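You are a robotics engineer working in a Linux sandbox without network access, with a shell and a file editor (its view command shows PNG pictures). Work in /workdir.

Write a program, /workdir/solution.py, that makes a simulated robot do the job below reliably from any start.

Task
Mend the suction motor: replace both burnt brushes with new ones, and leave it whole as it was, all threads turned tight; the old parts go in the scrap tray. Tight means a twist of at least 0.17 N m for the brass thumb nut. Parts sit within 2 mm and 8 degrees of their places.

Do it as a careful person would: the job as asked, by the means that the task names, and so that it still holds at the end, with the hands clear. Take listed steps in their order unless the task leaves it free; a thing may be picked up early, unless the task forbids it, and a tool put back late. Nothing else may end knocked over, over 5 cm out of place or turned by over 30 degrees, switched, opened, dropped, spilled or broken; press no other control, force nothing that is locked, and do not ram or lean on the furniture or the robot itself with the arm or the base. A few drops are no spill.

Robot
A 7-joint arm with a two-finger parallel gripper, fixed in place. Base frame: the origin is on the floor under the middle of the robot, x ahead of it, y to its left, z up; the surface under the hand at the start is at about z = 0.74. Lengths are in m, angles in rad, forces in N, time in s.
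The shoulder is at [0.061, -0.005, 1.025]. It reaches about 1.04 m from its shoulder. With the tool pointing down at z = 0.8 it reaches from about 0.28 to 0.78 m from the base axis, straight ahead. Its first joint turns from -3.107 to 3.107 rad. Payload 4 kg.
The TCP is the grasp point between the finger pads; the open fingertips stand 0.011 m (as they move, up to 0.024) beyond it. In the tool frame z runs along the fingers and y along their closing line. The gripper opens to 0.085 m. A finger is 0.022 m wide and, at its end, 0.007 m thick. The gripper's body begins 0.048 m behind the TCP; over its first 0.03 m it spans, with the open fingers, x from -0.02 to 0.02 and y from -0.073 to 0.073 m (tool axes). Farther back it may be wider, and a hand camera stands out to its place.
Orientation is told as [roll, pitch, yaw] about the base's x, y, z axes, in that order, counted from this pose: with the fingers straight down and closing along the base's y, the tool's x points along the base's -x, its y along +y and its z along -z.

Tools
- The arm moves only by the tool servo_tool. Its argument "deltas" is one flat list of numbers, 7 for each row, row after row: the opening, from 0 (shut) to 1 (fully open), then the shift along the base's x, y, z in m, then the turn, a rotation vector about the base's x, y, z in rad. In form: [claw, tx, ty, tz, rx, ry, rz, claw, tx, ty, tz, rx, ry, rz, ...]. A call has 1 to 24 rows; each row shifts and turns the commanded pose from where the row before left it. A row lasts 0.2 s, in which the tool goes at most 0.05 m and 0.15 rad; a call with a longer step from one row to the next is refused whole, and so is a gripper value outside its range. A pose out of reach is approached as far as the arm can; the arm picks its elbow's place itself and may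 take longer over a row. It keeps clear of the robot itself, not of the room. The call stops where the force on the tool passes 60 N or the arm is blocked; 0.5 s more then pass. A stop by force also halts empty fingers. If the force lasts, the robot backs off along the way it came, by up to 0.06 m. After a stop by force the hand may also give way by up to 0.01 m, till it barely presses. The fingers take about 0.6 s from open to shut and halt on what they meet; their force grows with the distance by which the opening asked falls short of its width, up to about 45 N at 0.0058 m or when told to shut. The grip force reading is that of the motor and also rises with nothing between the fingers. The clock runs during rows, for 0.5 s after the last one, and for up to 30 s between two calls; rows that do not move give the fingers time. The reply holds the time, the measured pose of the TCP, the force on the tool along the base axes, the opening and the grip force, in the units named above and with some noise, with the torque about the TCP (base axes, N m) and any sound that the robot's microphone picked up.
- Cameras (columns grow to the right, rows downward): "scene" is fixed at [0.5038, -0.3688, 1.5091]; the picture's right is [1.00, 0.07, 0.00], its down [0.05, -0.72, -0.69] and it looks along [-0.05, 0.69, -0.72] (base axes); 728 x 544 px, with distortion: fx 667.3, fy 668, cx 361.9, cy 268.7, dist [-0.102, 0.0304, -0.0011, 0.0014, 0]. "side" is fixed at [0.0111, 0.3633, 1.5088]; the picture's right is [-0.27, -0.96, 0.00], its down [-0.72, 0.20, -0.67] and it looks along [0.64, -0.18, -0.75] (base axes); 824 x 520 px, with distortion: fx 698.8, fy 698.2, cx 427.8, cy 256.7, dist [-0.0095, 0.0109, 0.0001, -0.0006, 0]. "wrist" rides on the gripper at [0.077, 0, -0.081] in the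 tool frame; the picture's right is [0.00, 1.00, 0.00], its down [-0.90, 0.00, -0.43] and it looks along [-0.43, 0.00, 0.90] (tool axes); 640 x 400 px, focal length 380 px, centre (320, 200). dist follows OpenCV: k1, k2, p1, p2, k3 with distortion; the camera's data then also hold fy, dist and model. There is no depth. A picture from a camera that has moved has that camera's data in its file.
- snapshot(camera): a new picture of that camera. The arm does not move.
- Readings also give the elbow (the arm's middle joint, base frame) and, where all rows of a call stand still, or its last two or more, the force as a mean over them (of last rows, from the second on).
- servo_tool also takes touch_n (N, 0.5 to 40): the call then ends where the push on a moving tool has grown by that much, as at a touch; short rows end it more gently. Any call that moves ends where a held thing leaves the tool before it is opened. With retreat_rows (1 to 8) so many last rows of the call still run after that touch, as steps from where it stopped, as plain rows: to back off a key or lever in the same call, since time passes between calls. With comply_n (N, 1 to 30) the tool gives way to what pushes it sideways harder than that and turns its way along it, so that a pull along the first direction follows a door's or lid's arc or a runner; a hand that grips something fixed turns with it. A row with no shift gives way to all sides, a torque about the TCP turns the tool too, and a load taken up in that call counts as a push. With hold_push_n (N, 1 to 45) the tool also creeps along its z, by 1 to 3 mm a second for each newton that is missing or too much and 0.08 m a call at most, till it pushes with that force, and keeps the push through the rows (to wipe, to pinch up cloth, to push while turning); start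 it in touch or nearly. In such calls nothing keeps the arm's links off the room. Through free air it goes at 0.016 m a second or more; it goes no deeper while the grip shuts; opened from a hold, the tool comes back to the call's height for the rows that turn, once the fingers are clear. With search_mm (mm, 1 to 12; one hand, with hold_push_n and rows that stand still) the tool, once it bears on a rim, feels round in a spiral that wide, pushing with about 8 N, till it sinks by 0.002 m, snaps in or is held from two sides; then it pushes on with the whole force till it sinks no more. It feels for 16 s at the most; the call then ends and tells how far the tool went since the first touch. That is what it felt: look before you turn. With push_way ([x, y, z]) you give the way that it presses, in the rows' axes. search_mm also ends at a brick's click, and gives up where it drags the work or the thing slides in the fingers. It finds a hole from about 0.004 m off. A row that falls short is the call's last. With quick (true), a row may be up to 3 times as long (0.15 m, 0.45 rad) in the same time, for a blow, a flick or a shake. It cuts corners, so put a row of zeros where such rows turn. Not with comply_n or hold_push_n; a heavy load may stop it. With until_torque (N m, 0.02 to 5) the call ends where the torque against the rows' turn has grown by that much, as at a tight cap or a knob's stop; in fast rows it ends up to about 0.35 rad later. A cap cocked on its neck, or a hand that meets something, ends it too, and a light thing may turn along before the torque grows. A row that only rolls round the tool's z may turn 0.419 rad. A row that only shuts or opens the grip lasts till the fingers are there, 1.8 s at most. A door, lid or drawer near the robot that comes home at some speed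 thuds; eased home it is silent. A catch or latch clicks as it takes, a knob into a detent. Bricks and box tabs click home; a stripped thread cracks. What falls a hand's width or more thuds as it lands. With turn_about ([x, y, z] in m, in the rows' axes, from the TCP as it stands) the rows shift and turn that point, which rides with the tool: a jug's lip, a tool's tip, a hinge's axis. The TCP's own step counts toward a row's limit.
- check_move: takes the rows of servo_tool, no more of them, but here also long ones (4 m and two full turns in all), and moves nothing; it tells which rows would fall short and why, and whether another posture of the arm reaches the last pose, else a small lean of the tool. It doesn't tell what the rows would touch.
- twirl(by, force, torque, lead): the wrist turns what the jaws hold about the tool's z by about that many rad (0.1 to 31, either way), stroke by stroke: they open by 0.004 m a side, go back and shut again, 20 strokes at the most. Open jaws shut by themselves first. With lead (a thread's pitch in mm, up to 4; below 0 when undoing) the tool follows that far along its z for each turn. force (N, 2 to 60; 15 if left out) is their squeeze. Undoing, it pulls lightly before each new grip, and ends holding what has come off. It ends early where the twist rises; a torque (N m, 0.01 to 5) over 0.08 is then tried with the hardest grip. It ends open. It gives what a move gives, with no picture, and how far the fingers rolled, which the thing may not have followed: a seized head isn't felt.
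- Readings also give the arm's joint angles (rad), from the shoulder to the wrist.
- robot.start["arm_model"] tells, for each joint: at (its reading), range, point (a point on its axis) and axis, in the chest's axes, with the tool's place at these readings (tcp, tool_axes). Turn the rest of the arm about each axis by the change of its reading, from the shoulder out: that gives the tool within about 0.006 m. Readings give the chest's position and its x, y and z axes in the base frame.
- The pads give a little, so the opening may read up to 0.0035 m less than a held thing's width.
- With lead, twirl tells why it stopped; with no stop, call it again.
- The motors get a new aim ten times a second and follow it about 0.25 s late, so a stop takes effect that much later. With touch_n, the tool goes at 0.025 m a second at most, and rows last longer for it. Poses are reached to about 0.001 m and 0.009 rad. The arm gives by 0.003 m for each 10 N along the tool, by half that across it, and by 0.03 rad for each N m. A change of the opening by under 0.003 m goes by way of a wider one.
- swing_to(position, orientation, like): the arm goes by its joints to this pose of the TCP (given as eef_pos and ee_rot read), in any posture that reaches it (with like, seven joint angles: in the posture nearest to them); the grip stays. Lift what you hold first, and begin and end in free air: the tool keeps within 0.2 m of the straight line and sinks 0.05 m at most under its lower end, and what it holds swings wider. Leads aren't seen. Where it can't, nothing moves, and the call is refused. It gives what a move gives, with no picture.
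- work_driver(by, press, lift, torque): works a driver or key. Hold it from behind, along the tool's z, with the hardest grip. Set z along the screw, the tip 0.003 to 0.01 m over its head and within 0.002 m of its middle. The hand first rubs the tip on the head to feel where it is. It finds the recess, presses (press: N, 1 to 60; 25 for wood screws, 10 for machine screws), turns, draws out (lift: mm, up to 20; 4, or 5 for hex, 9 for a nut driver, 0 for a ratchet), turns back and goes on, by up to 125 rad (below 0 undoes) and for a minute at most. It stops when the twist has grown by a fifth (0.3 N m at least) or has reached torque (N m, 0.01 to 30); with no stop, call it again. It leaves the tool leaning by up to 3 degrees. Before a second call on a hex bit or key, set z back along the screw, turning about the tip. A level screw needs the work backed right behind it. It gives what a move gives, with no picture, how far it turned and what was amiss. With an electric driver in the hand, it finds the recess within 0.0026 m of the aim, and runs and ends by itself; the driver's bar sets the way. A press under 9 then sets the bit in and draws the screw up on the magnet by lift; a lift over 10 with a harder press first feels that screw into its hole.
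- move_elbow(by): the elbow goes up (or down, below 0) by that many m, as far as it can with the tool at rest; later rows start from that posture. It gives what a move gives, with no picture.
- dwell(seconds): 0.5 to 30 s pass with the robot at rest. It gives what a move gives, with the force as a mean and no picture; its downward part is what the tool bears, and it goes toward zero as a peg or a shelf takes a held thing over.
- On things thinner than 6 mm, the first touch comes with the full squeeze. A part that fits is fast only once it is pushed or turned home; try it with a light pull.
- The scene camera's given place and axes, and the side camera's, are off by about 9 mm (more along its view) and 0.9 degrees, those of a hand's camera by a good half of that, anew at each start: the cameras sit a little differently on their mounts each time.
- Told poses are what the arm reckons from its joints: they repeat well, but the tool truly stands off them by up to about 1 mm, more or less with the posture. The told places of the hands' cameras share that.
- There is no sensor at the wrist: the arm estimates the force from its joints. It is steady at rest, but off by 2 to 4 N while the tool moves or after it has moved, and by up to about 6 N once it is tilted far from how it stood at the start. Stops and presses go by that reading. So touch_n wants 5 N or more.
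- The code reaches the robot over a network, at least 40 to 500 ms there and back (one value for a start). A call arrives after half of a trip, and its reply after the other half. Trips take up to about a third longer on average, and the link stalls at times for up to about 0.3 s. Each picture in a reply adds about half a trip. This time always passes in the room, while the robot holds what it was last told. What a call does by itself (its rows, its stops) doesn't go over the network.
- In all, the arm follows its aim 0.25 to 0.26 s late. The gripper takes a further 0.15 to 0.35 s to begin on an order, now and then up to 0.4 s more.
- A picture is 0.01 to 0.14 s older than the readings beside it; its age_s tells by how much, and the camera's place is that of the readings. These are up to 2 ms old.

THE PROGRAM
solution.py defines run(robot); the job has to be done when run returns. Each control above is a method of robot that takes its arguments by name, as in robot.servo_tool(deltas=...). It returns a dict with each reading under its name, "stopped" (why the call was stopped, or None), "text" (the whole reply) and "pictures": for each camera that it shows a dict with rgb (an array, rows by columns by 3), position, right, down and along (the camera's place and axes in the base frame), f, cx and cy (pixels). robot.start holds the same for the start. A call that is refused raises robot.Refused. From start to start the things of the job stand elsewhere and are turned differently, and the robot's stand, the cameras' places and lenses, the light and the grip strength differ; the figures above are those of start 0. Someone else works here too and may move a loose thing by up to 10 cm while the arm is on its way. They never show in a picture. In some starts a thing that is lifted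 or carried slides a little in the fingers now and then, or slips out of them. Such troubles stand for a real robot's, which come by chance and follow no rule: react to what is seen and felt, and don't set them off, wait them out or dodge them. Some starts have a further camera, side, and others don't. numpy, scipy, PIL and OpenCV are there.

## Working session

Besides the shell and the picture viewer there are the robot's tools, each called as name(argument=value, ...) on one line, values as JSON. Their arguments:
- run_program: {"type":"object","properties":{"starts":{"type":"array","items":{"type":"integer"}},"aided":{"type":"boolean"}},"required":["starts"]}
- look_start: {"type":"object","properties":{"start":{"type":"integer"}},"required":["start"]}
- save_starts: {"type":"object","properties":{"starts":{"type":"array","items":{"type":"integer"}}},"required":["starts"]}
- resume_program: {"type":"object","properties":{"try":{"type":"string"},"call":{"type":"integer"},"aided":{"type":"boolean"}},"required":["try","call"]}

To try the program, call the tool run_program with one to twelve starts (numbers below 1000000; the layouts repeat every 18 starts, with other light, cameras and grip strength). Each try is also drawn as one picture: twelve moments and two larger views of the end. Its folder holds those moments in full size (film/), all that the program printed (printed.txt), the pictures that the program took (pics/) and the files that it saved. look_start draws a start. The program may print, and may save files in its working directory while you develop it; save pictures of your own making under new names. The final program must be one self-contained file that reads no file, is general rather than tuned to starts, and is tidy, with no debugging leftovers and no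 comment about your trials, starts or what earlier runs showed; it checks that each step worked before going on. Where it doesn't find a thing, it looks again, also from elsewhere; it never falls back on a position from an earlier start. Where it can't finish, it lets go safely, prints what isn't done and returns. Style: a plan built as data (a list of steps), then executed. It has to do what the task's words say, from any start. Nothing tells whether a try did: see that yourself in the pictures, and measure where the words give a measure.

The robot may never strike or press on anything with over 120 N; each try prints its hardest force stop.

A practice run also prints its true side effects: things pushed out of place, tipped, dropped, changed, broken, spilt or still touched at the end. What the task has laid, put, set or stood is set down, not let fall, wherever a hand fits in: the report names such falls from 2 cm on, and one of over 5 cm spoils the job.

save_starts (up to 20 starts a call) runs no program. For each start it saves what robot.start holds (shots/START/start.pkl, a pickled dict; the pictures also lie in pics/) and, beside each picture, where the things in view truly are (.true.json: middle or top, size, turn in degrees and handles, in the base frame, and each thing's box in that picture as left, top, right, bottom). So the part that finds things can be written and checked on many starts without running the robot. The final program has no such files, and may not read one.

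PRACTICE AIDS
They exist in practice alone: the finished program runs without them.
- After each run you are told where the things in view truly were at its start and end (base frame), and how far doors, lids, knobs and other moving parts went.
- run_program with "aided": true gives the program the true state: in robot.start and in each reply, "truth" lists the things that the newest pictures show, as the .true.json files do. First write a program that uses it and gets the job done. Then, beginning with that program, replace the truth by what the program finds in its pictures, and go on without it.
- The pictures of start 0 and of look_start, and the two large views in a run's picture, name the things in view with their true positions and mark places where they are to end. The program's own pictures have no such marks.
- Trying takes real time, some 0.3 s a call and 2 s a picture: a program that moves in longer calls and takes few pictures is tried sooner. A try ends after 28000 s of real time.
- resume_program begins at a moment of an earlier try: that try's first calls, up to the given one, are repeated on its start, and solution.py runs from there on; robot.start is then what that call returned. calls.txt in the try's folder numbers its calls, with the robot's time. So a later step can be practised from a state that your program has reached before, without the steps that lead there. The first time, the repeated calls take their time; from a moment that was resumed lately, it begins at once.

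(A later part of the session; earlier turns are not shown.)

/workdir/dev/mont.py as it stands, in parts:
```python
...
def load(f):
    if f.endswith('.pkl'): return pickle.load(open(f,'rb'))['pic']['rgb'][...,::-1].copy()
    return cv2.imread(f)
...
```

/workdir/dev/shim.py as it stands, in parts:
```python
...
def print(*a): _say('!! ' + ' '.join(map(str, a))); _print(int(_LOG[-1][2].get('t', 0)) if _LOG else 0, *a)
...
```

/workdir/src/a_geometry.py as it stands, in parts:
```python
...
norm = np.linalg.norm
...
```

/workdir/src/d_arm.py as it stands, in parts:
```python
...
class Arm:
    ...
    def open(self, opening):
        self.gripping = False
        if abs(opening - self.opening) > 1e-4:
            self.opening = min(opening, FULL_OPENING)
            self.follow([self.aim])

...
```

run_program(starts=[32,33,36,37,35,21,22,24,26,28,29,30], aided=true)

```text
start 32: the program ran to its end; ended at 1000 s after 411 calls; force stops 0; side effects: none; picture: runs/019_start32/film.png
truly, at the start (base frame, m): blue carbon brush middle [0.57, 0.485, 0.748], turned 28.0 degrees; blue carbon brush middle [0.569, 0.417, 0.748], turned 153.0 degrees; end bracket middle [0.641, 0.344, 0.86], turned -45.0 degrees; brass thumb nut middle [0.674, 0.377, 0.869], turned -45.0 degrees; brass thumb nut middle [0.609, 0.312, 0.869], turned -45.0 degrees; white cooling fan middle [0.641, 0.344, 0.883], turned -45.0 degrees; burnt brush middle [0.664, 0.321, 0.842], turned -45.0 degrees; burnt brush middle [0.618, 0.368, 0.842], turned 135.0 degrees; scrap top [0.718, 0.241, 0.744], turned -134.0 degrees
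truly, at the end (base frame, m): blue carbon brush middle [0.619, 0.367, 0.842], turned 134.0 degrees; blue carbon brush middle [0.663, 0.323, 0.842], turned -46.0 degrees; end bracket middle [0.641, 0.345, 0.86], turned -46.0 degrees; brass thumb nut middle [0.674, 0.377, 0.869], turned -115.0 degrees; brass thumb nut middle [0.608, 0.313, 0.869], turned -117.0 degrees; white cooling fan middle [0.641, 0.345, 0.883], turned -46.0 degrees; burnt brush middle [0.732, 0.256, 0.752], turned -46.0 degrees; burnt brush middle [0.71, 0.232, 0.752], turned 136.0 degrees; scrap top [0.718, 0.241, 0.744], turned -134.0 degrees; suction motor middle [0.648, 0.351, 0.818], turned -46.0 degrees; motor leaflet middle [0.814, 0.517, 0.873], turned -45.0 degrees; scrap tray middle [0.718, 0.241, 0.754], turned -134.0 degrees
999 Done: both brushes are replaced and the motor is whole again.

start 33: the program ran to its end; ended at 1136 s after 479 calls; force stops 0; side effects: none; picture: runs/019_start33/film.png
truly, at the start (base frame, m): blue carbon brush middle [0.492, 0.504, 0.748], turned -58.0 degrees; blue carbon brush middle [0.384, 0.487, 0.748], turned -134.0 degrees; end bracket middle [0.571, 0.415, 0.86], turned -45.0 degrees; brass thumb nut middle [0.603, 0.448, 0.869], turned -45.0 degrees; brass thumb nut middle [0.538, 0.383, 0.869], turned -45.0 degrees; white cooling fan middle [0.571, 0.415, 0.883], turned -45.0 degrees; burnt brush middle [0.594, 0.392, 0.842], turned -45.0 degrees; burnt brush middle [0.548, 0.438, 0.842], turned 135.0 degrees; scrap top [0.74, 0.323, 0.744], turned -45.0 degrees; suction motor middle [0.577, 0.422, 0.818], turned -45.0 degrees
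truly, at the end (base frame, m): blue carbon brush middle [0.592, 0.393, 0.842], turned -46.0 degrees; blue carbon brush middle [0.548, 0.437, 0.842], turned 134.0 degrees; end bracket middle [0.571, 0.415, 0.86], turned -45.0 degrees; brass thumb nut middle [0.603, 0.447, 0.869], turned -125.0 degrees; brass thumb nut middle [0.537, 0.383, 0.869], turned -2.0 degrees; white cooling fan middle [0.57, 0.415, 0.883], turned -46.0 degrees; burnt brush middle [0.729, 0.335, 0.752], turned 45.0 degrees; burnt brush middle [0.755, 0.312, 0.752], turned -137.0 degrees; scrap top [0.74, 0.323, 0.744], turned -45.0 degrees; suction motor middle [0.577, 0.422, 0.818], turned -46.0 degrees; motor leaflet middle [0.724, 0.61, 0.873], turned -46.0 degrees; scrap tray middle [0.74, 0.323, 0.754], turned -45.0 degrees
610 Trouble with 'screw the first thumb nut tight': the fingers did not shut on the part
1135 Done: both brushes are replaced and the motor is whole again.

start 36: the program ran to its end; ended at 627 s after 349 calls; force stops 0; side effects: none; picture: runs/019_start36/film.png
truly, at the start (base frame, m): blue carbon brush middle [0.425, 0.28, 0.748], turned 95.0 degrees; blue carbon brush middle [0.483, 0.317, 0.748], turned -92.0 degrees; end bracket middle [0.535, 0.238, 0.86], turned -45.0 degrees; brass thumb nut middle [0.568, 0.271, 0.869], turned -45.0 degrees; brass thumb nut middle [0.503, 0.206, 0.869], turned -45.0 degrees; white cooling fan middle [0.535, 0.238, 0.883], turned -45.0 degrees; burnt brush middle [0.558, 0.215, 0.842], turned -45.0 degrees; burnt brush middle [0.512, 0.261, 0.842], turned 135.0 degrees; scrap top [0.705, 0.147, 0.744], turned -45.0 degrees; suction motor middle [0.542, 0.245, 0.818], turned -45.0 degrees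; scrap tray middle [0.705, 0.147, 0.754], turned -45.0 degrees
truly, at the end (base frame, m): blue carbon brush middle [0.513, 0.26, 0.842], turned 135.0 degrees; blue carbon brush middle [0.558, 0.216, 0.842], turned -44.0 degrees; end bracket middle [0.536, 0.238, 0.86], turned -44.0 degrees; brass thumb nut middle [0.499, 0.101, 0.754], turned -34.0 degrees; brass thumb nut middle [0.6, 0.116, 0.75], turned 136.0 degrees; white cooling fan middle [0.434, 0.136, 0.752], turned -66.0 degrees; burnt brush middle [0.695, 0.16, 0.752], turned 43.0 degrees; burnt brush middle [0.718, 0.135, 0.752], turned -132.0 degrees; scrap top [0.705, 0.147, 0.744], turned -45.0 degrees; suction motor middle [0.542, 0.244, 0.818], turned -44.0 degrees; scrap tray middle [0.705, 0.147, 0.754], turned -45.0 degrees; motor leaflet middle [0.686, 0.429, 0.873], turned -45.0 degrees
514 Trouble with 'screw the first thumb nut tight': the part slipped out of the fingers
530 Trouble with 'screw the first thumb nut tight': the arm was stopped on its way: out of reach
535 Trouble with 'screw the first thumb nut tight': the arm was stopped on its way: out of reach
545 Trouble with 'screw the first thumb nut tight': the arm was stopped on its way: out of reach
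614 Trouble with 'screw the first thumb nut tight': the arm was stopped on its way: out of reach
621 Trouble with 'screw the first thumb nut tight': the arm was stopped on its way: out of reach
622 Trouble with 'let go safely': the arm was stopped on its way: out of reach
623 Trouble with 'let go safely': the arm was stopped on its way: out of reach
624 Trouble with 'let go safely': the arm was stopped on its way: out of reach
625 Trouble with 'let go safely': the arm was stopped on its way: out of reach
626 Trouble with 'let go safely': the arm was stopped on its way: out of reach
627 Trouble with 'let go safely': the arm was stopped on its way: out of reach
627 Not done: screw the first thumb nut tight; screw the second thumb nut tight; push the fan home

start 37: the program ran to its end; ended at 939 s after 451 calls; force stops 0; side effects: none; picture: runs/019_start37/film.png
truly, at the start (base frame, m): blue carbon brush middle [0.429, 0.473, 0.748], turned -146.0 degrees; blue carbon brush middle [0.405, 0.391, 0.748], turned 6.0 degrees; end bracket middle [0.465, 0.309, 0.86], turned -45.0 degrees; brass thumb nut middle [0.497, 0.342, 0.869], turned -45.0 degrees; brass thumb nut middle [0.432, 0.277, 0.869], turned -45.0 degrees; white cooling fan middle [0.465, 0.309, 0.883], turned -45.0 degrees; burnt brush middle [0.488, 0.286, 0.842], turned -45.0 degrees; burnt brush middle [0.441, 0.332, 0.842], turned 135.0 degrees; scrap top [0.634, 0.217, 0.744], turned -45.0 degrees; scrap tray middle [0.634, 0.217, 0.754], turned -45.0 degrees
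truly, at the end (base frame, m): blue carbon brush middle [0.486, 0.287, 0.842], turned -46.0 degrees; blue carbon brush middle [0.443, 0.332, 0.842], turned 134.0 degrees; end bracket middle [0.465, 0.31, 0.86], turned -46.0 degrees; brass thumb nut middle [0.497, 0.342, 0.869], turned -104.0 degrees; brass thumb nut middle [0.431, 0.278, 0.869], turned -103.0 degrees; white cooling fan middle [0.464, 0.31, 0.883], turned -46.0 degrees; burnt brush middle [0.622, 0.229, 0.752], turned 46.0 degrees; burnt brush middle [0.647, 0.206, 0.752], turned -135.0 degrees; scrap top [0.634, 0.217, 0.744], turned -45.0 degrees; suction motor middle [0.471, 0.316, 0.818], turned -46.0 degrees; motor leaflet middle [0.612, 0.485, 0.873], turned -43.0 degrees; scrap tray middle [0.634, 0.217, 0.754], turned -45.0 degrees
939 Done: both brushes are replaced and the motor is whole again.

start 35: the program ran to its end; ended at 882 s after 411 calls; force stops 0; side effects: none; picture: runs/019_start35/film.png
truly, at the start (base frame, m): blue carbon brush middle [0.507, 0.151, 0.748], turned -121.0 degrees; blue carbon brush middle [0.564, 0.452, 0.748], turned -49.0 degrees; end bracket middle [0.5, 0.344, 0.86], turned -45.0 degrees; brass thumb nut middle [0.532, 0.377, 0.869], turned -45.0 degrees; brass thumb nut middle [0.467, 0.312, 0.869], turned -45.0 degrees; white cooling fan middle [0.5, 0.344, 0.883], turned -45.0 degrees; burnt brush middle [0.523, 0.321, 0.842], turned -45.0 degrees; burnt brush middle [0.477, 0.368, 0.842], turned 135.0 degrees; scrap top [0.67, 0.253, 0.744], turned -45.0 degrees
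truly, at the end (base frame, m): blue carbon brush middle [0.521, 0.323, 0.842], turned -45.0 degrees; blue carbon brush middle [0.478, 0.367, 0.842], turned 134.0 degrees; end bracket middle [0.5, 0.344, 0.86], turned -45.0 degrees; brass thumb nut middle [0.532, 0.377, 0.869], turned -166.0 degrees; brass thumb nut middle [0.467, 0.313, 0.869], turned -130.0 degrees; white cooling fan middle [0.5, 0.345, 0.883], turned -46.0 degrees; burnt brush middle [0.657, 0.264, 0.752], turned 46.0 degrees; burnt brush middle [0.684, 0.241, 0.752], turned -134.0 degrees; scrap top [0.67, 0.253, 0.744], turned -45.0 degrees; suction motor middle [0.506, 0.351, 0.818], turned -46.0 degrees; motor leaflet middle [0.656, 0.534, 0.873], turned -45.0 degrees; scrap tray middle [0.67, 0.253, 0.754], turned -45.0 degrees
882 Done: both brushes are replaced and the motor is whole again.

start 21: the program ran to its end; ended at 767 s after 397 calls; force stops 0; side effects: none; picture: runs/019_start21/film.png
truly, at the start (base frame, m): blue carbon brush middle [0.623, 0.441, 0.748], turned 158.0 degrees; blue carbon brush middle [0.426, 0.579, 0.748], turned 80.0 degrees; end bracket middle [0.535, 0.38, 0.86], turned -45.0 degrees; brass thumb nut middle [0.568, 0.412, 0.869], turned -45.0 degrees; brass thumb nut middle [0.503, 0.347, 0.869], turned -45.0 degrees; white cooling fan middle [0.535, 0.38, 0.883], turned -45.0 degrees; burnt brush middle [0.558, 0.357, 0.842], turned -45.0 degrees; burnt brush middle [0.512, 0.403, 0.842], turned 135.0 degrees; scrap top [0.705, 0.288, 0.744], turned -45.0 degrees; suction motor middle [0.542, 0.387, 0.818], turned -45.0 degrees
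truly, at the end (base frame, m): blue carbon brush middle [0.303, 0.581, 0.761], turned -145.0 degrees; blue carbon brush middle [0.558, 0.358, 0.842], turned -45.0 degrees; end bracket middle [0.529, 0.182, 0.749], turned -65.0 degrees; brass thumb nut middle [0.584, 0.254, 0.754], turned -1.0 degrees; brass thumb nut middle [0.446, 0.29, 0.754], turned 6.0 degrees; white cooling fan middle [0.434, 0.476, 0.752], turned -5.0 degrees; burnt brush middle [0.691, 0.304, 0.752], turned 47.0 degrees; burnt brush middle [0.719, 0.278, 0.752], turned -135.0 degrees; scrap top [0.705, 0.288, 0.744], turned -45.0 degrees; valet caddy middle [0.249, 0.659, 0.756], turned -45.0 degrees
505 Trouble with 'fit the second new brush, its carbon toward the shaft': the part slipped out of the fingers
557 Trouble with 'fit the second new brush, its carbon toward the shaft': the part is not to be seen
610 Trouble with 'fit the second new brush, its carbon toward the shaft': the part is not to be seen
662 Trouble with 'fit the second new brush, its carbon toward the shaft': the part is not to be seen
714 Trouble with 'fit the second new brush, its carbon toward the shaft': the part is not to be seen
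764 Trouble with 'fit the second new brush, its carbon toward the shaft': the part is not to be seen
766 Not done: fit the second new brush, its carbon toward the shaft; put the end bracket back; screw the first thumb nut tight; screw the second thumb nut tight; push the fan home

start 22: the program ran to its end; ended at 930 s after 400 calls; force stops 0; side effects: none; picture: runs/019_start22/film.png
truly, at the start (base frame, m): blue carbon brush middle [0.093, 0.549, 0.748], turned 12.0 degrees; blue carbon brush middle [0.118, 0.378, 0.748], turned -66.0 degrees; end bracket middle [0.21, 0.497, 0.86], turned 0.0 degrees; brass thumb nut middle [0.21, 0.543, 0.869], turned 0.0 degrees; brass thumb nut middle [0.21, 0.451, 0.869], turned 0.0 degrees; white cooling fan middle [0.21, 0.497, 0.883], turned 0.0 degrees; burnt brush middle [0.243, 0.497, 0.842], turned 0.0 degrees; burnt brush middle [0.178, 0.497, 0.842], turned 180.0 degrees; scrap top [0.395, 0.552, 0.744], turned 0.0 degrees; suction motor middle [0.21, 0.506, 0.818], turned 0.0 degrees
truly, at the end (base frame, m): blue carbon brush middle [0.241, 0.497, 0.842], turned -1.0 degrees; blue carbon brush middle [0.179, 0.498, 0.842], turned 179.0 degrees; end bracket middle [0.21, 0.498, 0.86], turned 0.0 degrees; brass thumb nut middle [0.21, 0.543, 0.869], turned -41.0 degrees; brass thumb nut middle [0.209, 0.451, 0.869], turned -66.0 degrees; white cooling fan middle [0.21, 0.497, 0.883], turned -1.0 degrees; burnt brush middle [0.416, 0.554, 0.752], turned 90.0 degrees; burnt brush middle [0.378, 0.553, 0.752], turned -93.0 degrees; scrap top [0.395, 0.552, 0.744], turned 0.0 degrees; suction motor middle [0.21, 0.507, 0.818], turned -1.0 degrees; motor leaflet middle [0.234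, 0.729, 0.873], turned -2.0 degrees; scrap tray middle [0.395, 0.552, 0.754], turned 0.0 degrees
929 Done: both brushes are replaced and the motor is whole again.

start 24: the program ran to its end; ended at 756 s after 458 calls; force stops 0; side effects: mo nut1 on the floor; picture: runs/019_start24/film.png
truly, at the start (base frame, m): blue carbon brush middle [0.402, 0.2, 0.748], turned -103.0 degrees; blue carbon brush middle [0.442, 0.284, 0.748], turned -105.0 degrees; end bracket middle [0.571, 0.274, 0.86], turned -45.0 degrees; brass thumb nut middle [0.603, 0.306, 0.869], turned -45.0 degrees; brass thumb nut middle [0.538, 0.241, 0.869], turned -45.0 degrees; white cooling fan middle [0.571, 0.274, 0.883], turned -45.0 degrees; burnt brush middle [0.594, 0.251, 0.842], turned -45.0 degrees; burnt brush middle [0.548, 0.297, 0.842], turned 135.0 degrees; scrap top [0.74, 0.182, 0.744], turned -45.0 degrees; valet caddy middle [0.284, 0.553, 0.756], turned -45.0 degrees
truly, at the end (base frame, m): blue carbon brush middle [0.55, 0.296, 0.842], turned 135.0 degrees; blue carbon brush middle [0.593, 0.252, 0.842], turned -45.0 degrees; end bracket middle [0.572, 0.274, 0.86], turned -45.0 degrees; brass thumb nut middle [0.635, 0.157, 0.751], turned -74.0 degrees; brass thumb nut middle [0.346, -0.548, 0.011], turned 34.0 degrees; white cooling fan middle [0.469, 0.376, 0.752], turned -15.0 degrees; burnt brush middle [0.731, 0.191, 0.752], turned 41.0 degrees; burnt brush middle [0.755, 0.167, 0.752], turned -139.0 degrees; scrap top [0.743, 0.179, 0.744], turned -47.0 degrees; scrap tray middle [0.743, 0.179, 0.754], turned -47.0 degrees; suction motor middle [0.578, 0.281, 0.818], turned -45.0 degrees
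308 Trouble with 'undo the second thumb nut': the part slipped out of the fingers
312 Trouble with 'undo the second thumb nut': there is no room for the hand round the part
516 Trouble with 'screw the first thumb nut tight': the part slipped out of the fingers
571 Trouble with 'screw the first thumb nut tight': the part is not to be seen
616 Trouble with 'screw the first thumb nut tight': the part is not to be seen
662 Trouble with 'screw the first thumb nut tight': the part is not to be seen
709 Trouble with 'screw the first thumb nut tight': the part is not to be seen
754 Trouble with 'screw the first thumb nut tight': the part is not to be seen
756 Not done: screw the first thumb nut tight; screw the second thumb nut tight; push the fan home

start 26: the program ran to its end; ended at 955 s after 402 calls; force stops 0; side effects: none; picture: runs/019_start26/film.png
truly, at the start (base frame, m): blue carbon brush middle [0.356, 0.383, 0.748], turned 115.0 degrees; blue carbon brush middle [0.342, 0.164, 0.748], turned 57.0 degrees; end bracket middle [0.465, 0.309, 0.86], turned -45.0 degrees; brass thumb nut middle [0.497, 0.342, 0.869], turned -45.0 degrees; brass thumb nut middle [0.432, 0.277, 0.869], turned -45.0 degrees; white cooling fan middle [0.465, 0.309, 0.883], turned -45.0 degrees; burnt brush middle [0.488, 0.286, 0.842], turned -45.0 degrees; burnt brush middle [0.441, 0.332, 0.842], turned 135.0 degrees; scrap top [0.634, 0.217, 0.744], turned -45.0 degrees
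truly, at the end (base frame, m): blue carbon brush middle [0.486, 0.287, 0.842], turned -46.0 degrees; blue carbon brush middle [0.443, 0.332, 0.842], turned 134.0 degrees; end bracket middle [0.465, 0.31, 0.86], turned -46.0 degrees; brass thumb nut middle [0.497, 0.341, 0.869], turned -129.0 degrees; brass thumb nut middle [0.431, 0.277, 0.869], turned -130.0 degrees; white cooling fan middle [0.464, 0.309, 0.883], turned -46.0 degrees; burnt brush middle [0.623, 0.23, 0.752], turned 46.0 degrees; burnt brush middle [0.647, 0.206, 0.752], turned -135.0 degrees; scrap top [0.634, 0.217, 0.744], turned -45.0 degrees; suction motor middle [0.471, 0.316, 0.818], turned -46.0 degrees; motor leaflet middle [0.607, 0.491, 0.873], turned -46.0 degrees; scrap tray middle [0.634, 0.217, 0.754], turned -45.0 degrees
955 Done: both brushes are replaced and the motor is whole again.

start 28: the program ran to its end; ended at 925 s after 465 calls; force stops 0; side effects: none; picture: runs/019_start28/film.png
truly, at the start (base frame, m): blue carbon brush middle [0.428, 0.398, 0.748], turned -100.0 degrees; blue carbon brush middle [0.566, 0.395, 0.748], turned -44.0 degrees; end bracket middle [0.606, 0.238, 0.86], turned -45.0 degrees; brass thumb nut middle [0.638, 0.271, 0.869], turned -45.0 degrees; brass thumb nut middle [0.573, 0.206, 0.869], turned -45.0 degrees; white cooling fan middle [0.606, 0.238, 0.883], turned -45.0 degrees; burnt brush middle [0.629, 0.215, 0.842], turned -45.0 degrees; burnt brush middle [0.583, 0.261, 0.842], turned 135.0 degrees; scrap top [0.776, 0.147, 0.744], turned -45.0 degrees
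truly, at the end (base frame, m): blue carbon brush middle [0.584, 0.261, 0.842], turned 134.0 degrees; blue carbon brush middle [0.627, 0.216, 0.842], turned -46.0 degrees; end bracket middle [0.606, 0.239, 0.86], turned -46.0 degrees; brass thumb nut middle [0.639, 0.271, 0.869], turned -83.0 degrees; brass thumb nut middle [0.573, 0.207, 0.869], turned -81.0 degrees; white cooling fan middle [0.606, 0.239, 0.883], turned -46.0 degrees; burnt brush middle [0.787, 0.16, 0.752], turned -44.0 degrees; burnt brush middle [0.763, 0.133, 0.752], turned 135.0 degrees; scrap top [0.776, 0.147, 0.744], turned -45.0 degrees; suction motor middle [0.613, 0.246, 0.818], turned -46.0 degrees; motor leaflet middle [0.776, 0.389, 0.873], turned -44.0 degrees; scrap tray middle [0.776, 0.147, 0.754], turned -45.0 degrees
400 Trouble with 'lay the second burnt brush in the scrap tray': the arm does not get where it should
413 Trouble with 'lay the second burnt brush in the scrap tray': the arm does not get where it should
426 Trouble with 'lay the second burnt brush in the scrap tray': the arm does not get where it should
440 Trouble with 'lay the second burnt brush in the scrap tray': the arm does not get where it should
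497 Trouble with 'fit the second new brush, its carbon toward the shaft': the fingers did not shut on the part
925 Done: both brushes are replaced and the motor is whole again.

start 29: the program ran to its end; ended at 1017 s after 406 calls; force stops 0; side effects: none; picture: runs/019_start29/film.png
truly, at the start (base frame, m): blue carbon brush middle [0.563, 0.117, 0.748], turned 68.0 degrees; blue carbon brush middle [0.376, -0.137, 0.748], turned 81.0 degrees; end bracket middle [0.497, -0.11, 0.86], turned -90.0 degrees; brass thumb nut middle [0.543, -0.11, 0.869], turned -90.0 degrees; brass thumb nut middle [0.451, -0.11, 0.869], turned -90.0 degrees; white cooling fan middle [0.497, -0.11, 0.883], turned -90.0 degrees; burnt brush middle [0.497, -0.143, 0.842], turned -90.0 degrees; burnt brush middle [0.497, -0.078, 0.842], turned 90.0 degrees; scrap top [0.552, -0.295, 0.744], turned -90.0 degrees; suction motor middle [0.506, -0.11, 0.818], turned -90.0 degrees; motor leaflet middle [0.724, -0.082, 0.873], turned -92.0 degrees; valet caddy middle [0.492, 0.29, 0.756], turned -90.0 degrees
truly, at the end (base frame, m): blue carbon brush middle [0.497, -0.079, 0.842], turned 89.0 degrees; blue carbon brush middle [0.496, -0.141, 0.842], turned -91.0 degrees; end bracket middle [0.496, -0.11, 0.86], turned -91.0 degrees; brass thumb nut middle [0.543, -0.11, 0.869], turned -166.0 degrees; brass thumb nut middle [0.451, -0.109, 0.869], turned -70.0 degrees; white cooling fan middle [0.497, -0.11, 0.883], turned -91.0 degrees; burnt brush middle [0.553, -0.278, 0.752], turned 0.0 degrees; burnt brush middle [0.555, -0.313, 0.752], turned -178.0 degrees; scrap top [0.552, -0.295, 0.744], turned -90.0 degrees; suction motor middle [0.506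, -0.11, 0.818], turned -91.0 degrees; motor leaflet middle [0.724, -0.082, 0.873], turned -92.0 degrees; scrap tray middle [0.552, -0.295, 0.754], turned -90.0 degrees
1016 Done: both brushes are replaced and the motor is whole again.

start 30: the program ran to its end; ended at 887 s after 405 calls; force stops 0; side effects: none; picture: runs/019_start30/film.png
truly, at the start (base frame, m): blue carbon brush middle [0.473, 0.387, 0.748], turned -114.0 degrees; blue carbon brush middle [0.305, 0.307, 0.748], turned 172.0 degrees; end bracket middle [0.571, 0.274, 0.86], turned -45.0 degrees; brass thumb nut middle [0.603, 0.306, 0.869], turned -45.0 degrees; brass thumb nut middle [0.538, 0.241, 0.869], turned -45.0 degrees; white cooling fan middle [0.571, 0.274, 0.883], turned -45.0 degrees; burnt brush middle [0.594, 0.251, 0.842], turned -45.0 degrees; burnt brush middle [0.548, 0.297, 0.842], turned 135.0 degrees; scrap top [0.74, 0.182, 0.744], turned -45.0 degrees; suction motor middle [0.577, 0.28, 0.818], turned -45.0 degrees; valet caddy middle [0.284, 0.553, 0.756], turned -45.0 degrees
truly, at the end (base frame, m): blue carbon brush middle [0.592, 0.252, 0.842], turned -46.0 degrees; blue carbon brush middle [0.549, 0.297, 0.842], turned 134.0 degrees; end bracket middle [0.571, 0.275, 0.86], turned -46.0 degrees; brass thumb nut middle [0.604, 0.306, 0.869], turned -88.0 degrees; brass thumb nut middle [0.538, 0.242, 0.869], turned -111.0 degrees; white cooling fan middle [0.571, 0.274, 0.883], turned -46.0 degrees; burnt brush middle [0.725, 0.194, 0.752], turned 45.0 degrees; burnt brush middle [0.753, 0.171, 0.752], turned -136.0 degrees; scrap top [0.74, 0.182, 0.744], turned -45.0 degrees; suction motor middle [0.577, 0.281, 0.818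], turned -46.0 degrees; motor leaflet middle [0.731, 0.473, 0.873], turned -45.0 degrees; scrap tray middle [0.74, 0.182, 0.754], turned -45.0 degrees
886 Done: both brushes are replaced and the motor is whole again.
```

```bash
cd /workdir && cat > dev/drops.py <<'E'
import pickle,sys,glob,numpy as np
np.set_printoptions(precision=0,suppress=True,linewidth=200)
for f in sorted(sum([glob.glob(f'/workdir/runs/{a}*/log.pkl') for a in sys.argv[1:]],[])):
    L=pickle.load(open(f,'rb'))['log']
    for i in range(1,len(L)):
        n,k,o,c=L[i]
        if n=='servo_tool' and k['deltas'][0]==0 and o['grip_width']<.004 and L[i-1][2]['grip_width']>.008 and L[i-1][1].get('deltas',[1])[0]==0:
            print(f.split('/')[-2]); j=i
            while L[j-1][1].get('deltas',[1])[0]==0: j-=1
            for n,k,o,c in L[max(j,i-3):i+1]:
                d=np.reshape(k['deltas'],(-1,7)); print('  ',c,o['t'],len(d),d[:,1:4].sum(0)*1000,f'{d[:,6].sum():.1f}',np.array(o['eef_pos'])*1000,f"w{o['grip_width']*1000:.1f} f{o['finger_force']}",[l for l in o['text'].splitlines() if l.startswith('heard')],(o['stopped'] or '')[:30])
E
python3 dev/drops.py 019 018 017_start21; sed -n '/514.* !!/,/545.* !!/p' runs/019_start36/trace.txt | cut -c1-190
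```

```text
017_start21
   471 1099.1 1 [0. 0. 0.] 0.0 [447. 288. 778.] w22.8 f44.8 [] 
   472 1100.5 3 [ 0.  0. 20.] 0.0 [446. 289. 798.] w22.8 f44.7 [] 
   474 1102.6 4 [  0.   0. 161.] 0.0 [447. 289. 960.] w0.0 f36.7 ['heard: thud'] 
019_start21
   229 498.5 1 [0. 0. 0.] 0.0 [622. 437. 776.] w35.2 f44.7 [] 
   230 500.1 4 [ 0.  0. 20.] 0.0 [622. 436. 796.] w35.2 f44.6 [] 
   232 503.2 5 [  0.   0. 164.] 0.0 [622. 437. 959.] w35.2 f45.3 [] 
   233 505.0 7 [-237. -103.    0.] 0.1 [531. 396. 958.] w0.0 f32.8 [] stopped in row 4: the held thi
019_start24
   281 513.5 1 [0. 0. 0.] 0.0 [481. 183. 779.] w22.5 f47.6 [] 
   282 514.9 4 [ 0.  0. 20.] 0.0 [482. 183. 799.] w22.5 f47.5 [] 
   284 516.7 5 [  0.   0. 161.] 0.0 [481. 184. 961.] w0.0 f38.3 ['heard: thud'] 
019_start36
   270 510.2 1 [0. 0. 0.] 0.0 [583. 114. 779.] w22.4 f47.3 [] 
   271 511.6 4 [ 0.  0. 20.] 0.0 [584. 114. 799.] w22.4 f47.8 [] 
   273 514.1 5 [  0.   0. 161.] 0.0 [584. 113. 961.] w0.0 f38.6 [] stopped in row 5: the held thi
 514.1 !! Trouble with 'screw the first thumb nut tight': the part slipped out of the fingers
 516.6 pic#50 call 276 find w=32.0 elbow 1.37
 516.6 find_loose  -> 0.88 <586.3 63.7 740.0 y-2.7 l0.0,0.0> 0.88 <498.6 101.3 740.0 y-1.0 l0.0,0.0>
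 516.6 choose_grasp  -> <586.3 63.7 779.0 y126.8 l0.0,0.0v> 0.0226
 520.7 pic#51 call 279 pick_up w=32.0 elbow 1.33
 520.7 find_loose  -> 0.82 <584.5 64.6 767.0 y-0.7 l0.0,0.0v>
 520.7 choose_grasp  -> <593.8 59.1 768.8 y149.3 l18.9,31.8v> 0.0226
 529.2    resync in move call 282 <593.9 59.1 960.0 y149.3 l18.9,31.8v> <592.6 58.0 961.5 y149.0 l19.4,29.9v>
 530.1    call 283 [0.5926, 0.058, 0.9615] out of reach, approached as far as the arm can: row 1 (row 1: joint 6 at its end (1 is at 
 530.1 !! Trouble with 'screw the first thumb nut tight': the arm was stopped on its way: out of reach
 532.1 pic#52 call 285 find w=32.0 elbow 1.35
 532.1 find_loose  -> 0.80 <585.0 64.4 767.0 y3.8 l0.0,0.0v> 0.90 <498.9 101.6 740.0 y3.3 l0.0,0.0>
 532.1 choose_grasp  -> <594.8 59.7 768.8 y153.8 l16.4,33.2v> 0.0226
 535.3    call 286 [0.5942, 0.0604, 0.96] out of reach, approached as far as the arm can: row 6 (row 6: joint 6 at its end (1 is at 
 535.3 !! Trouble with 'screw the first thumb nut tight': the arm was stopped on its way: out of reach
 537.1 pic#53 call 288 find w=32.0 elbow 1.36
 537.1 find_loose  -> 0.81 <587.9 62.8 740.0 y5.1 l0.0,0.0> 0.89 <498.7 101.6 740.0 y-0.7 l0.0,0.0>
 537.1 choose_grasp  -> <587.9 62.8 779.0 y155.1 l0.0,0.0v> 0.0226
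 540.0 pic#54 call 290 pick_up w=32.0 elbow 1.32
 540.0 find_loose  -> 0.83 <584.5 64.6 767.0 y1.1 l0.0,0.0v> 0.89 <498.4 101.9 740.0 y6.1 l0.0,0.0>
 540.0 choose_grasp  -> <594.0 59.3 768.8 y151.1 l17.9,32.4v> 0.0226
 545.1    call 292 [0.5937, 0.06, 0.9592] out of reach, approached as far as the arm can: row 6 (row 6: joint 6 at its end (1 is at 
 545.1 !! Trouble with 'screw the first thumb nut tight': the arm was stopped on its way: out of reach
```

```bash
cd /workdir && python3 - <<'E'
import pickle,numpy as np
s=pickle.load(open('shots/0/start.pkl','rb')); print(np.round(s['arm_model']['range'],2).tolist()); P=np.array(s['arm_model']['point']); print(np.linalg.norm(P[3]-P[1]),np.linalg.norm(P[5]-P[3]),np.linalg.norm(P[5]-s['arm_model']['tcp']))
E
sed -n '/545.* !!/,/622.* !!/p' runs/019_start36/trace.txt | grep -v pic# | cut -c1-170 | tail -22; echo; sed -n '/ 30[0-9]\..*feel/,/== lift/p' runs/019_start24/trace.txt | cut -c1-170; echo; grep -B9 -A3 "did not shut" runs/019_start{28,33}/trace.txt | grep -v choose_ | cut -c15-170
```

```text
[[-3.05, 3.05], [-2.2, 2.2], [-3.05, 3.05], [0.03, 2.53], [-3.05, 3.05], [-2.04, 2.04], [-3.05, 3.05]]
0.4207350829203574 0.3144957233413516 0.30950051696241154
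 583.6 find_loose  -> 0.87 <432.3 319.8 751.3 y11.0 l-17.2,88.4>
 583.6 choose_grasp  -> <455.9 328.1 770.5 y-170.3 l-13.9,9.6v> 0.0226
 587.0 feel <455.9 328.1 770.5 y-170.3 l-13.9,9.6v><456.0 327.4 770.6 y-170.0 l-14.0,9.6v>  -> True
 589.7 measure_held  -> <-20.6 0.0 24.0 y-179.9 l-0.0,101.7> 0.90
 589.7 choose_parking  -> <577.2 115.8 773.9 y-167.4 l11.3,-50.7v>
 595.2 measure_held  -> <-20.3 0.1 24.1 y-179.9 l-0.0,102.1> 0.85
 595.2 choose_parking  -> <577.0 115.8 773.6 y-167.4 l11.3,-50.7v>
 599.8 feel <577.0 115.8 770.6 y-167.4 l11.3,-50.7v><576.9 115.6 773.3 y-167.6 l11.2,-51.1v> stopped in row 8: the force on the tool changed by -> False
 602.4 find_loose  -> 0.85 <586.3 116.1 746.3 y-2.2 l2.8,72.7>
 608.1 find_loose  -> 0.84 <586.9 115.7 746.3 y-1.3 l1.7,72.7> 0.84 <498.5 101.3 740.0 y4.4 l0.0,0.0>
 608.1 choose_grasp  -> <614.5 115.0 769.4 y178.7 l0.6,25.0v> 0.0226
 613.4    resync in move call 337 <614.6 115.0 959.9 y178.7 l0.6,25.0v> <613.7 115.2 961.0 y179.1 l0.6,23.6v>
 614.2    call 338 [0.6136, 0.1152, 0.961] out of reach, approached as far as the arm can: row 1 (row 1: joint 6 at its end (1 is at 
 614.2 !! Trouble with 'screw the first thumb nut tight': the arm was stopped on its way: out of reach
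 615.9 find_loose  -> 0.82 <587.3 115.9 746.3 y-2.6 l3.3,72.7> 0.86 <498.7 101.1 740.0 y2.3 l0.0,0.0>
 615.9 choose_grasp  -> <615.0 114.7 769.4 y177.4 l1.1,25.0v> 0.0226
 620.7    resync in move call 342 <615.0 114.7 960.0 y177.4 l1.1,25.0v> <614.9 114.2 962.3 y177.6 l1.6,23.2v>
 621.6    call 343 [0.6149, 0.1142, 0.9623] out of reach, approached as far as the arm can: row 1 (row 1: joint 6 at its end (1 is at 
 621.6 !! Trouble with 'screw the first thumb nut tight': the arm was stopped on its way: out of reach
 621.6 == let go safely
 622.8    call 344 [0.6128, 0.1143, 0.995] out of reach, approached as far as the arm can: row 2 (row 2: joint 6 at its end (1 is at 
 622.8 !! Trouble with 'let go safely': the arm was stopped on its way: out of reach

 305.0 feel <603.1 306.4 909.7 y-7.3 l0.1,-0.1v><603.6 306.5 909.7 y-7.4 l0.1,-0.3v>  -> True
 307.6 feel <603.1 306.4 928.7 y-7.3 l0.1,-0.1v><603.6 306.4 929.3 y-7.4 l0.1,-0.3v>  -> True
 307.6 pic#16 call 131 take_out w=22.9 elbow 1.24
 307.6 measure_held  -> <0.4 -0.1 39.1 y-0.0 l0.1,0.0v> 0.94
 307.6 choose_parking  -> <624.8 153.9 779.1 y-21.5 l0.0,0.0v>
 308.8 !! Trouble with 'undo the second thumb nut': the part slipped out of the fingers
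 312.1 pic#17 call 135 find w=31.5 elbow 1.27
 312.1 find_loose  -> 0.29 <438.0 291.4 746.3 y-80.1 l71.7,12.6> 0.33 <385.5 183.4 746.3 y36.6 l-43.3,58.4> 0.91 <481.0 182.8 740.0 y-1.6 l0.0,0.0> 0.86 <689.1 268.4 751.
 312.1 !! Trouble with 'undo the second thumb nut': there is no room for the hand round the part
 314.9 pic#18 call 137 find w=31.5 elbow 1.20
 314.9 find_loose  -> 0.12 <475.1 169.2 746.3 y-163.7 l20.5,-69.8> 0.87 <688.7 268.7 751.3 y-66.6 l82.6,35.8>
 314.9 choose_grasp  -> <697.1 249.4 769.4 y113.4 l0.0,0.0v> 0.0226
 322.6 pic#19 call 140 pick_up w=31.5 elbow 1.18
 322.6 find_loose  -> 0.90 <689.0 268.8 751.3 y-66.7 l82.7,35.6>
 322.6 choose_grasp  -> <697.3 249.5 769.4 y113.3 l0.0,0.0v> 0.0226
 325.9 feel <697.3 249.5 769.4 y113.3 l0.0,0.0v><697.4 249.4 769.6 y113.5 l-0.0,0.1v>  -> True
 328.6 pic#20 call 145 pick_up w=22.5 elbow 1.17
 328.6 measure_held  -> <-21.2 -0.0 18.3 y179.9 l0.1,89.8> 0.94
 328.6 choose_parking  -> <615.1 151.4 771.9 y-164.8 l13.7,-50.2v>
 335.2 pic#21 call 148 park w=22.5 elbow 1.39
 335.2 measure_held  -> <-20.9 -0.0 18.1 y179.9 l0.1,89.9> 0.90
 335.2 choose_parking  -> <615.0 151.3 771.6 y-164.8 l13.7,-50.2v>
 339.6 feel <615.0 151.3 768.6 y-164.8 l13.7,-50.2v><615.2 151.6 771.9 y-164.9 l13.6,-50.3v> stopped in row 8: the force on the tool changed by -> False
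 342.1 pic#22 call 153 park w=31.9 elbow 1.26
 342.1 find_loose  -> 0.85 <621.3 153.1 751.3 y15.3 l-23.8,86.8>
 342.1 == lift the end bracket off

28/trace.txt- 482.7 is_seated  -> True
28/trace.txt- 482.7 == fit the second new brush, its carbon toward the shaft
28/trace.txt- 485.4 pic#43 call 266 find w=22.8 elbow 1.33
28/trace.txt- 485.4 find_loose  -> 0.67 <425.9 396.4 740.0 y-99.0 l0.0,0.0>
28/trace.txt- 492.3 pic#44 call 270 pick_up w=22.8 elbow 1.27
28/trace.txt- 492.3 find_loose  -> 0.85 <427.7 395.8 740.0 y-99.7 l0.0,0.0>
28/trace.txt- 494.9 feel <427.7 395.8 772.2 y-99.7 l0.0,0.0v><428.0 395.6 772.0 y-99.8 l-0.0,-0.2v>  -> True
28/trace.txt: 497.3 !! Trouble with 'fit the second new brush, its carbon toward the shaft': the fingers did not shut on the part
28/trace.txt- 500.1 pic#45 call 277 find w=22.8 elbow 1.32
28/trace.txt- 500.1 find_loose  -> 0.59 <467.3 437.7 740.0 y-101.3 l0.0,0.0>
28/trace.txt- 502.5 pic#46 call 279 find w=22.8 elbow 1.27

33/trace.txt- 591.7 is_seated  -> True
33/trace.txt- 591.7 == screw the first thumb nut tight
33/trace.txt- 595.9 pic#48 call 267 find w=35.9 elbow 1.31
33/trace.txt- 595.9 find_loose  -> 0.86 <450.7 475.4 740.0 y2.1 l0.0,0.0> 0.14 <235.9 453.3 746.3 y89.3 l-72.8,0.9>
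33/trace.txt- 603.1 pic#49 call 271 pick_up w=31.8 elbow 1.28
33/trace.txt- 603.1 find_loose  -> 0.92 <451.9 475.1 740.0 y-1.5 l0.0,0.0>
33/trace.txt- 607.6 feel <451.9 475.1 779.0 y-165.1 l0.0,0.0v><451.6 475.2 778.7 y-165.0 l0.0,-0.1v>  -> True
33/trace.txt: 610.6 !! Trouble with 'screw the first thumb nut tight': the fingers did not shut on the part
33/trace.txt- 614.2 pic#50 call 278 find w=31.8 elbow 1.31
33/trace.txt- 614.2 find_loose  -> 0.82 <523.7 533.7 767.0 y2.8 l0.0,0.0v>
```

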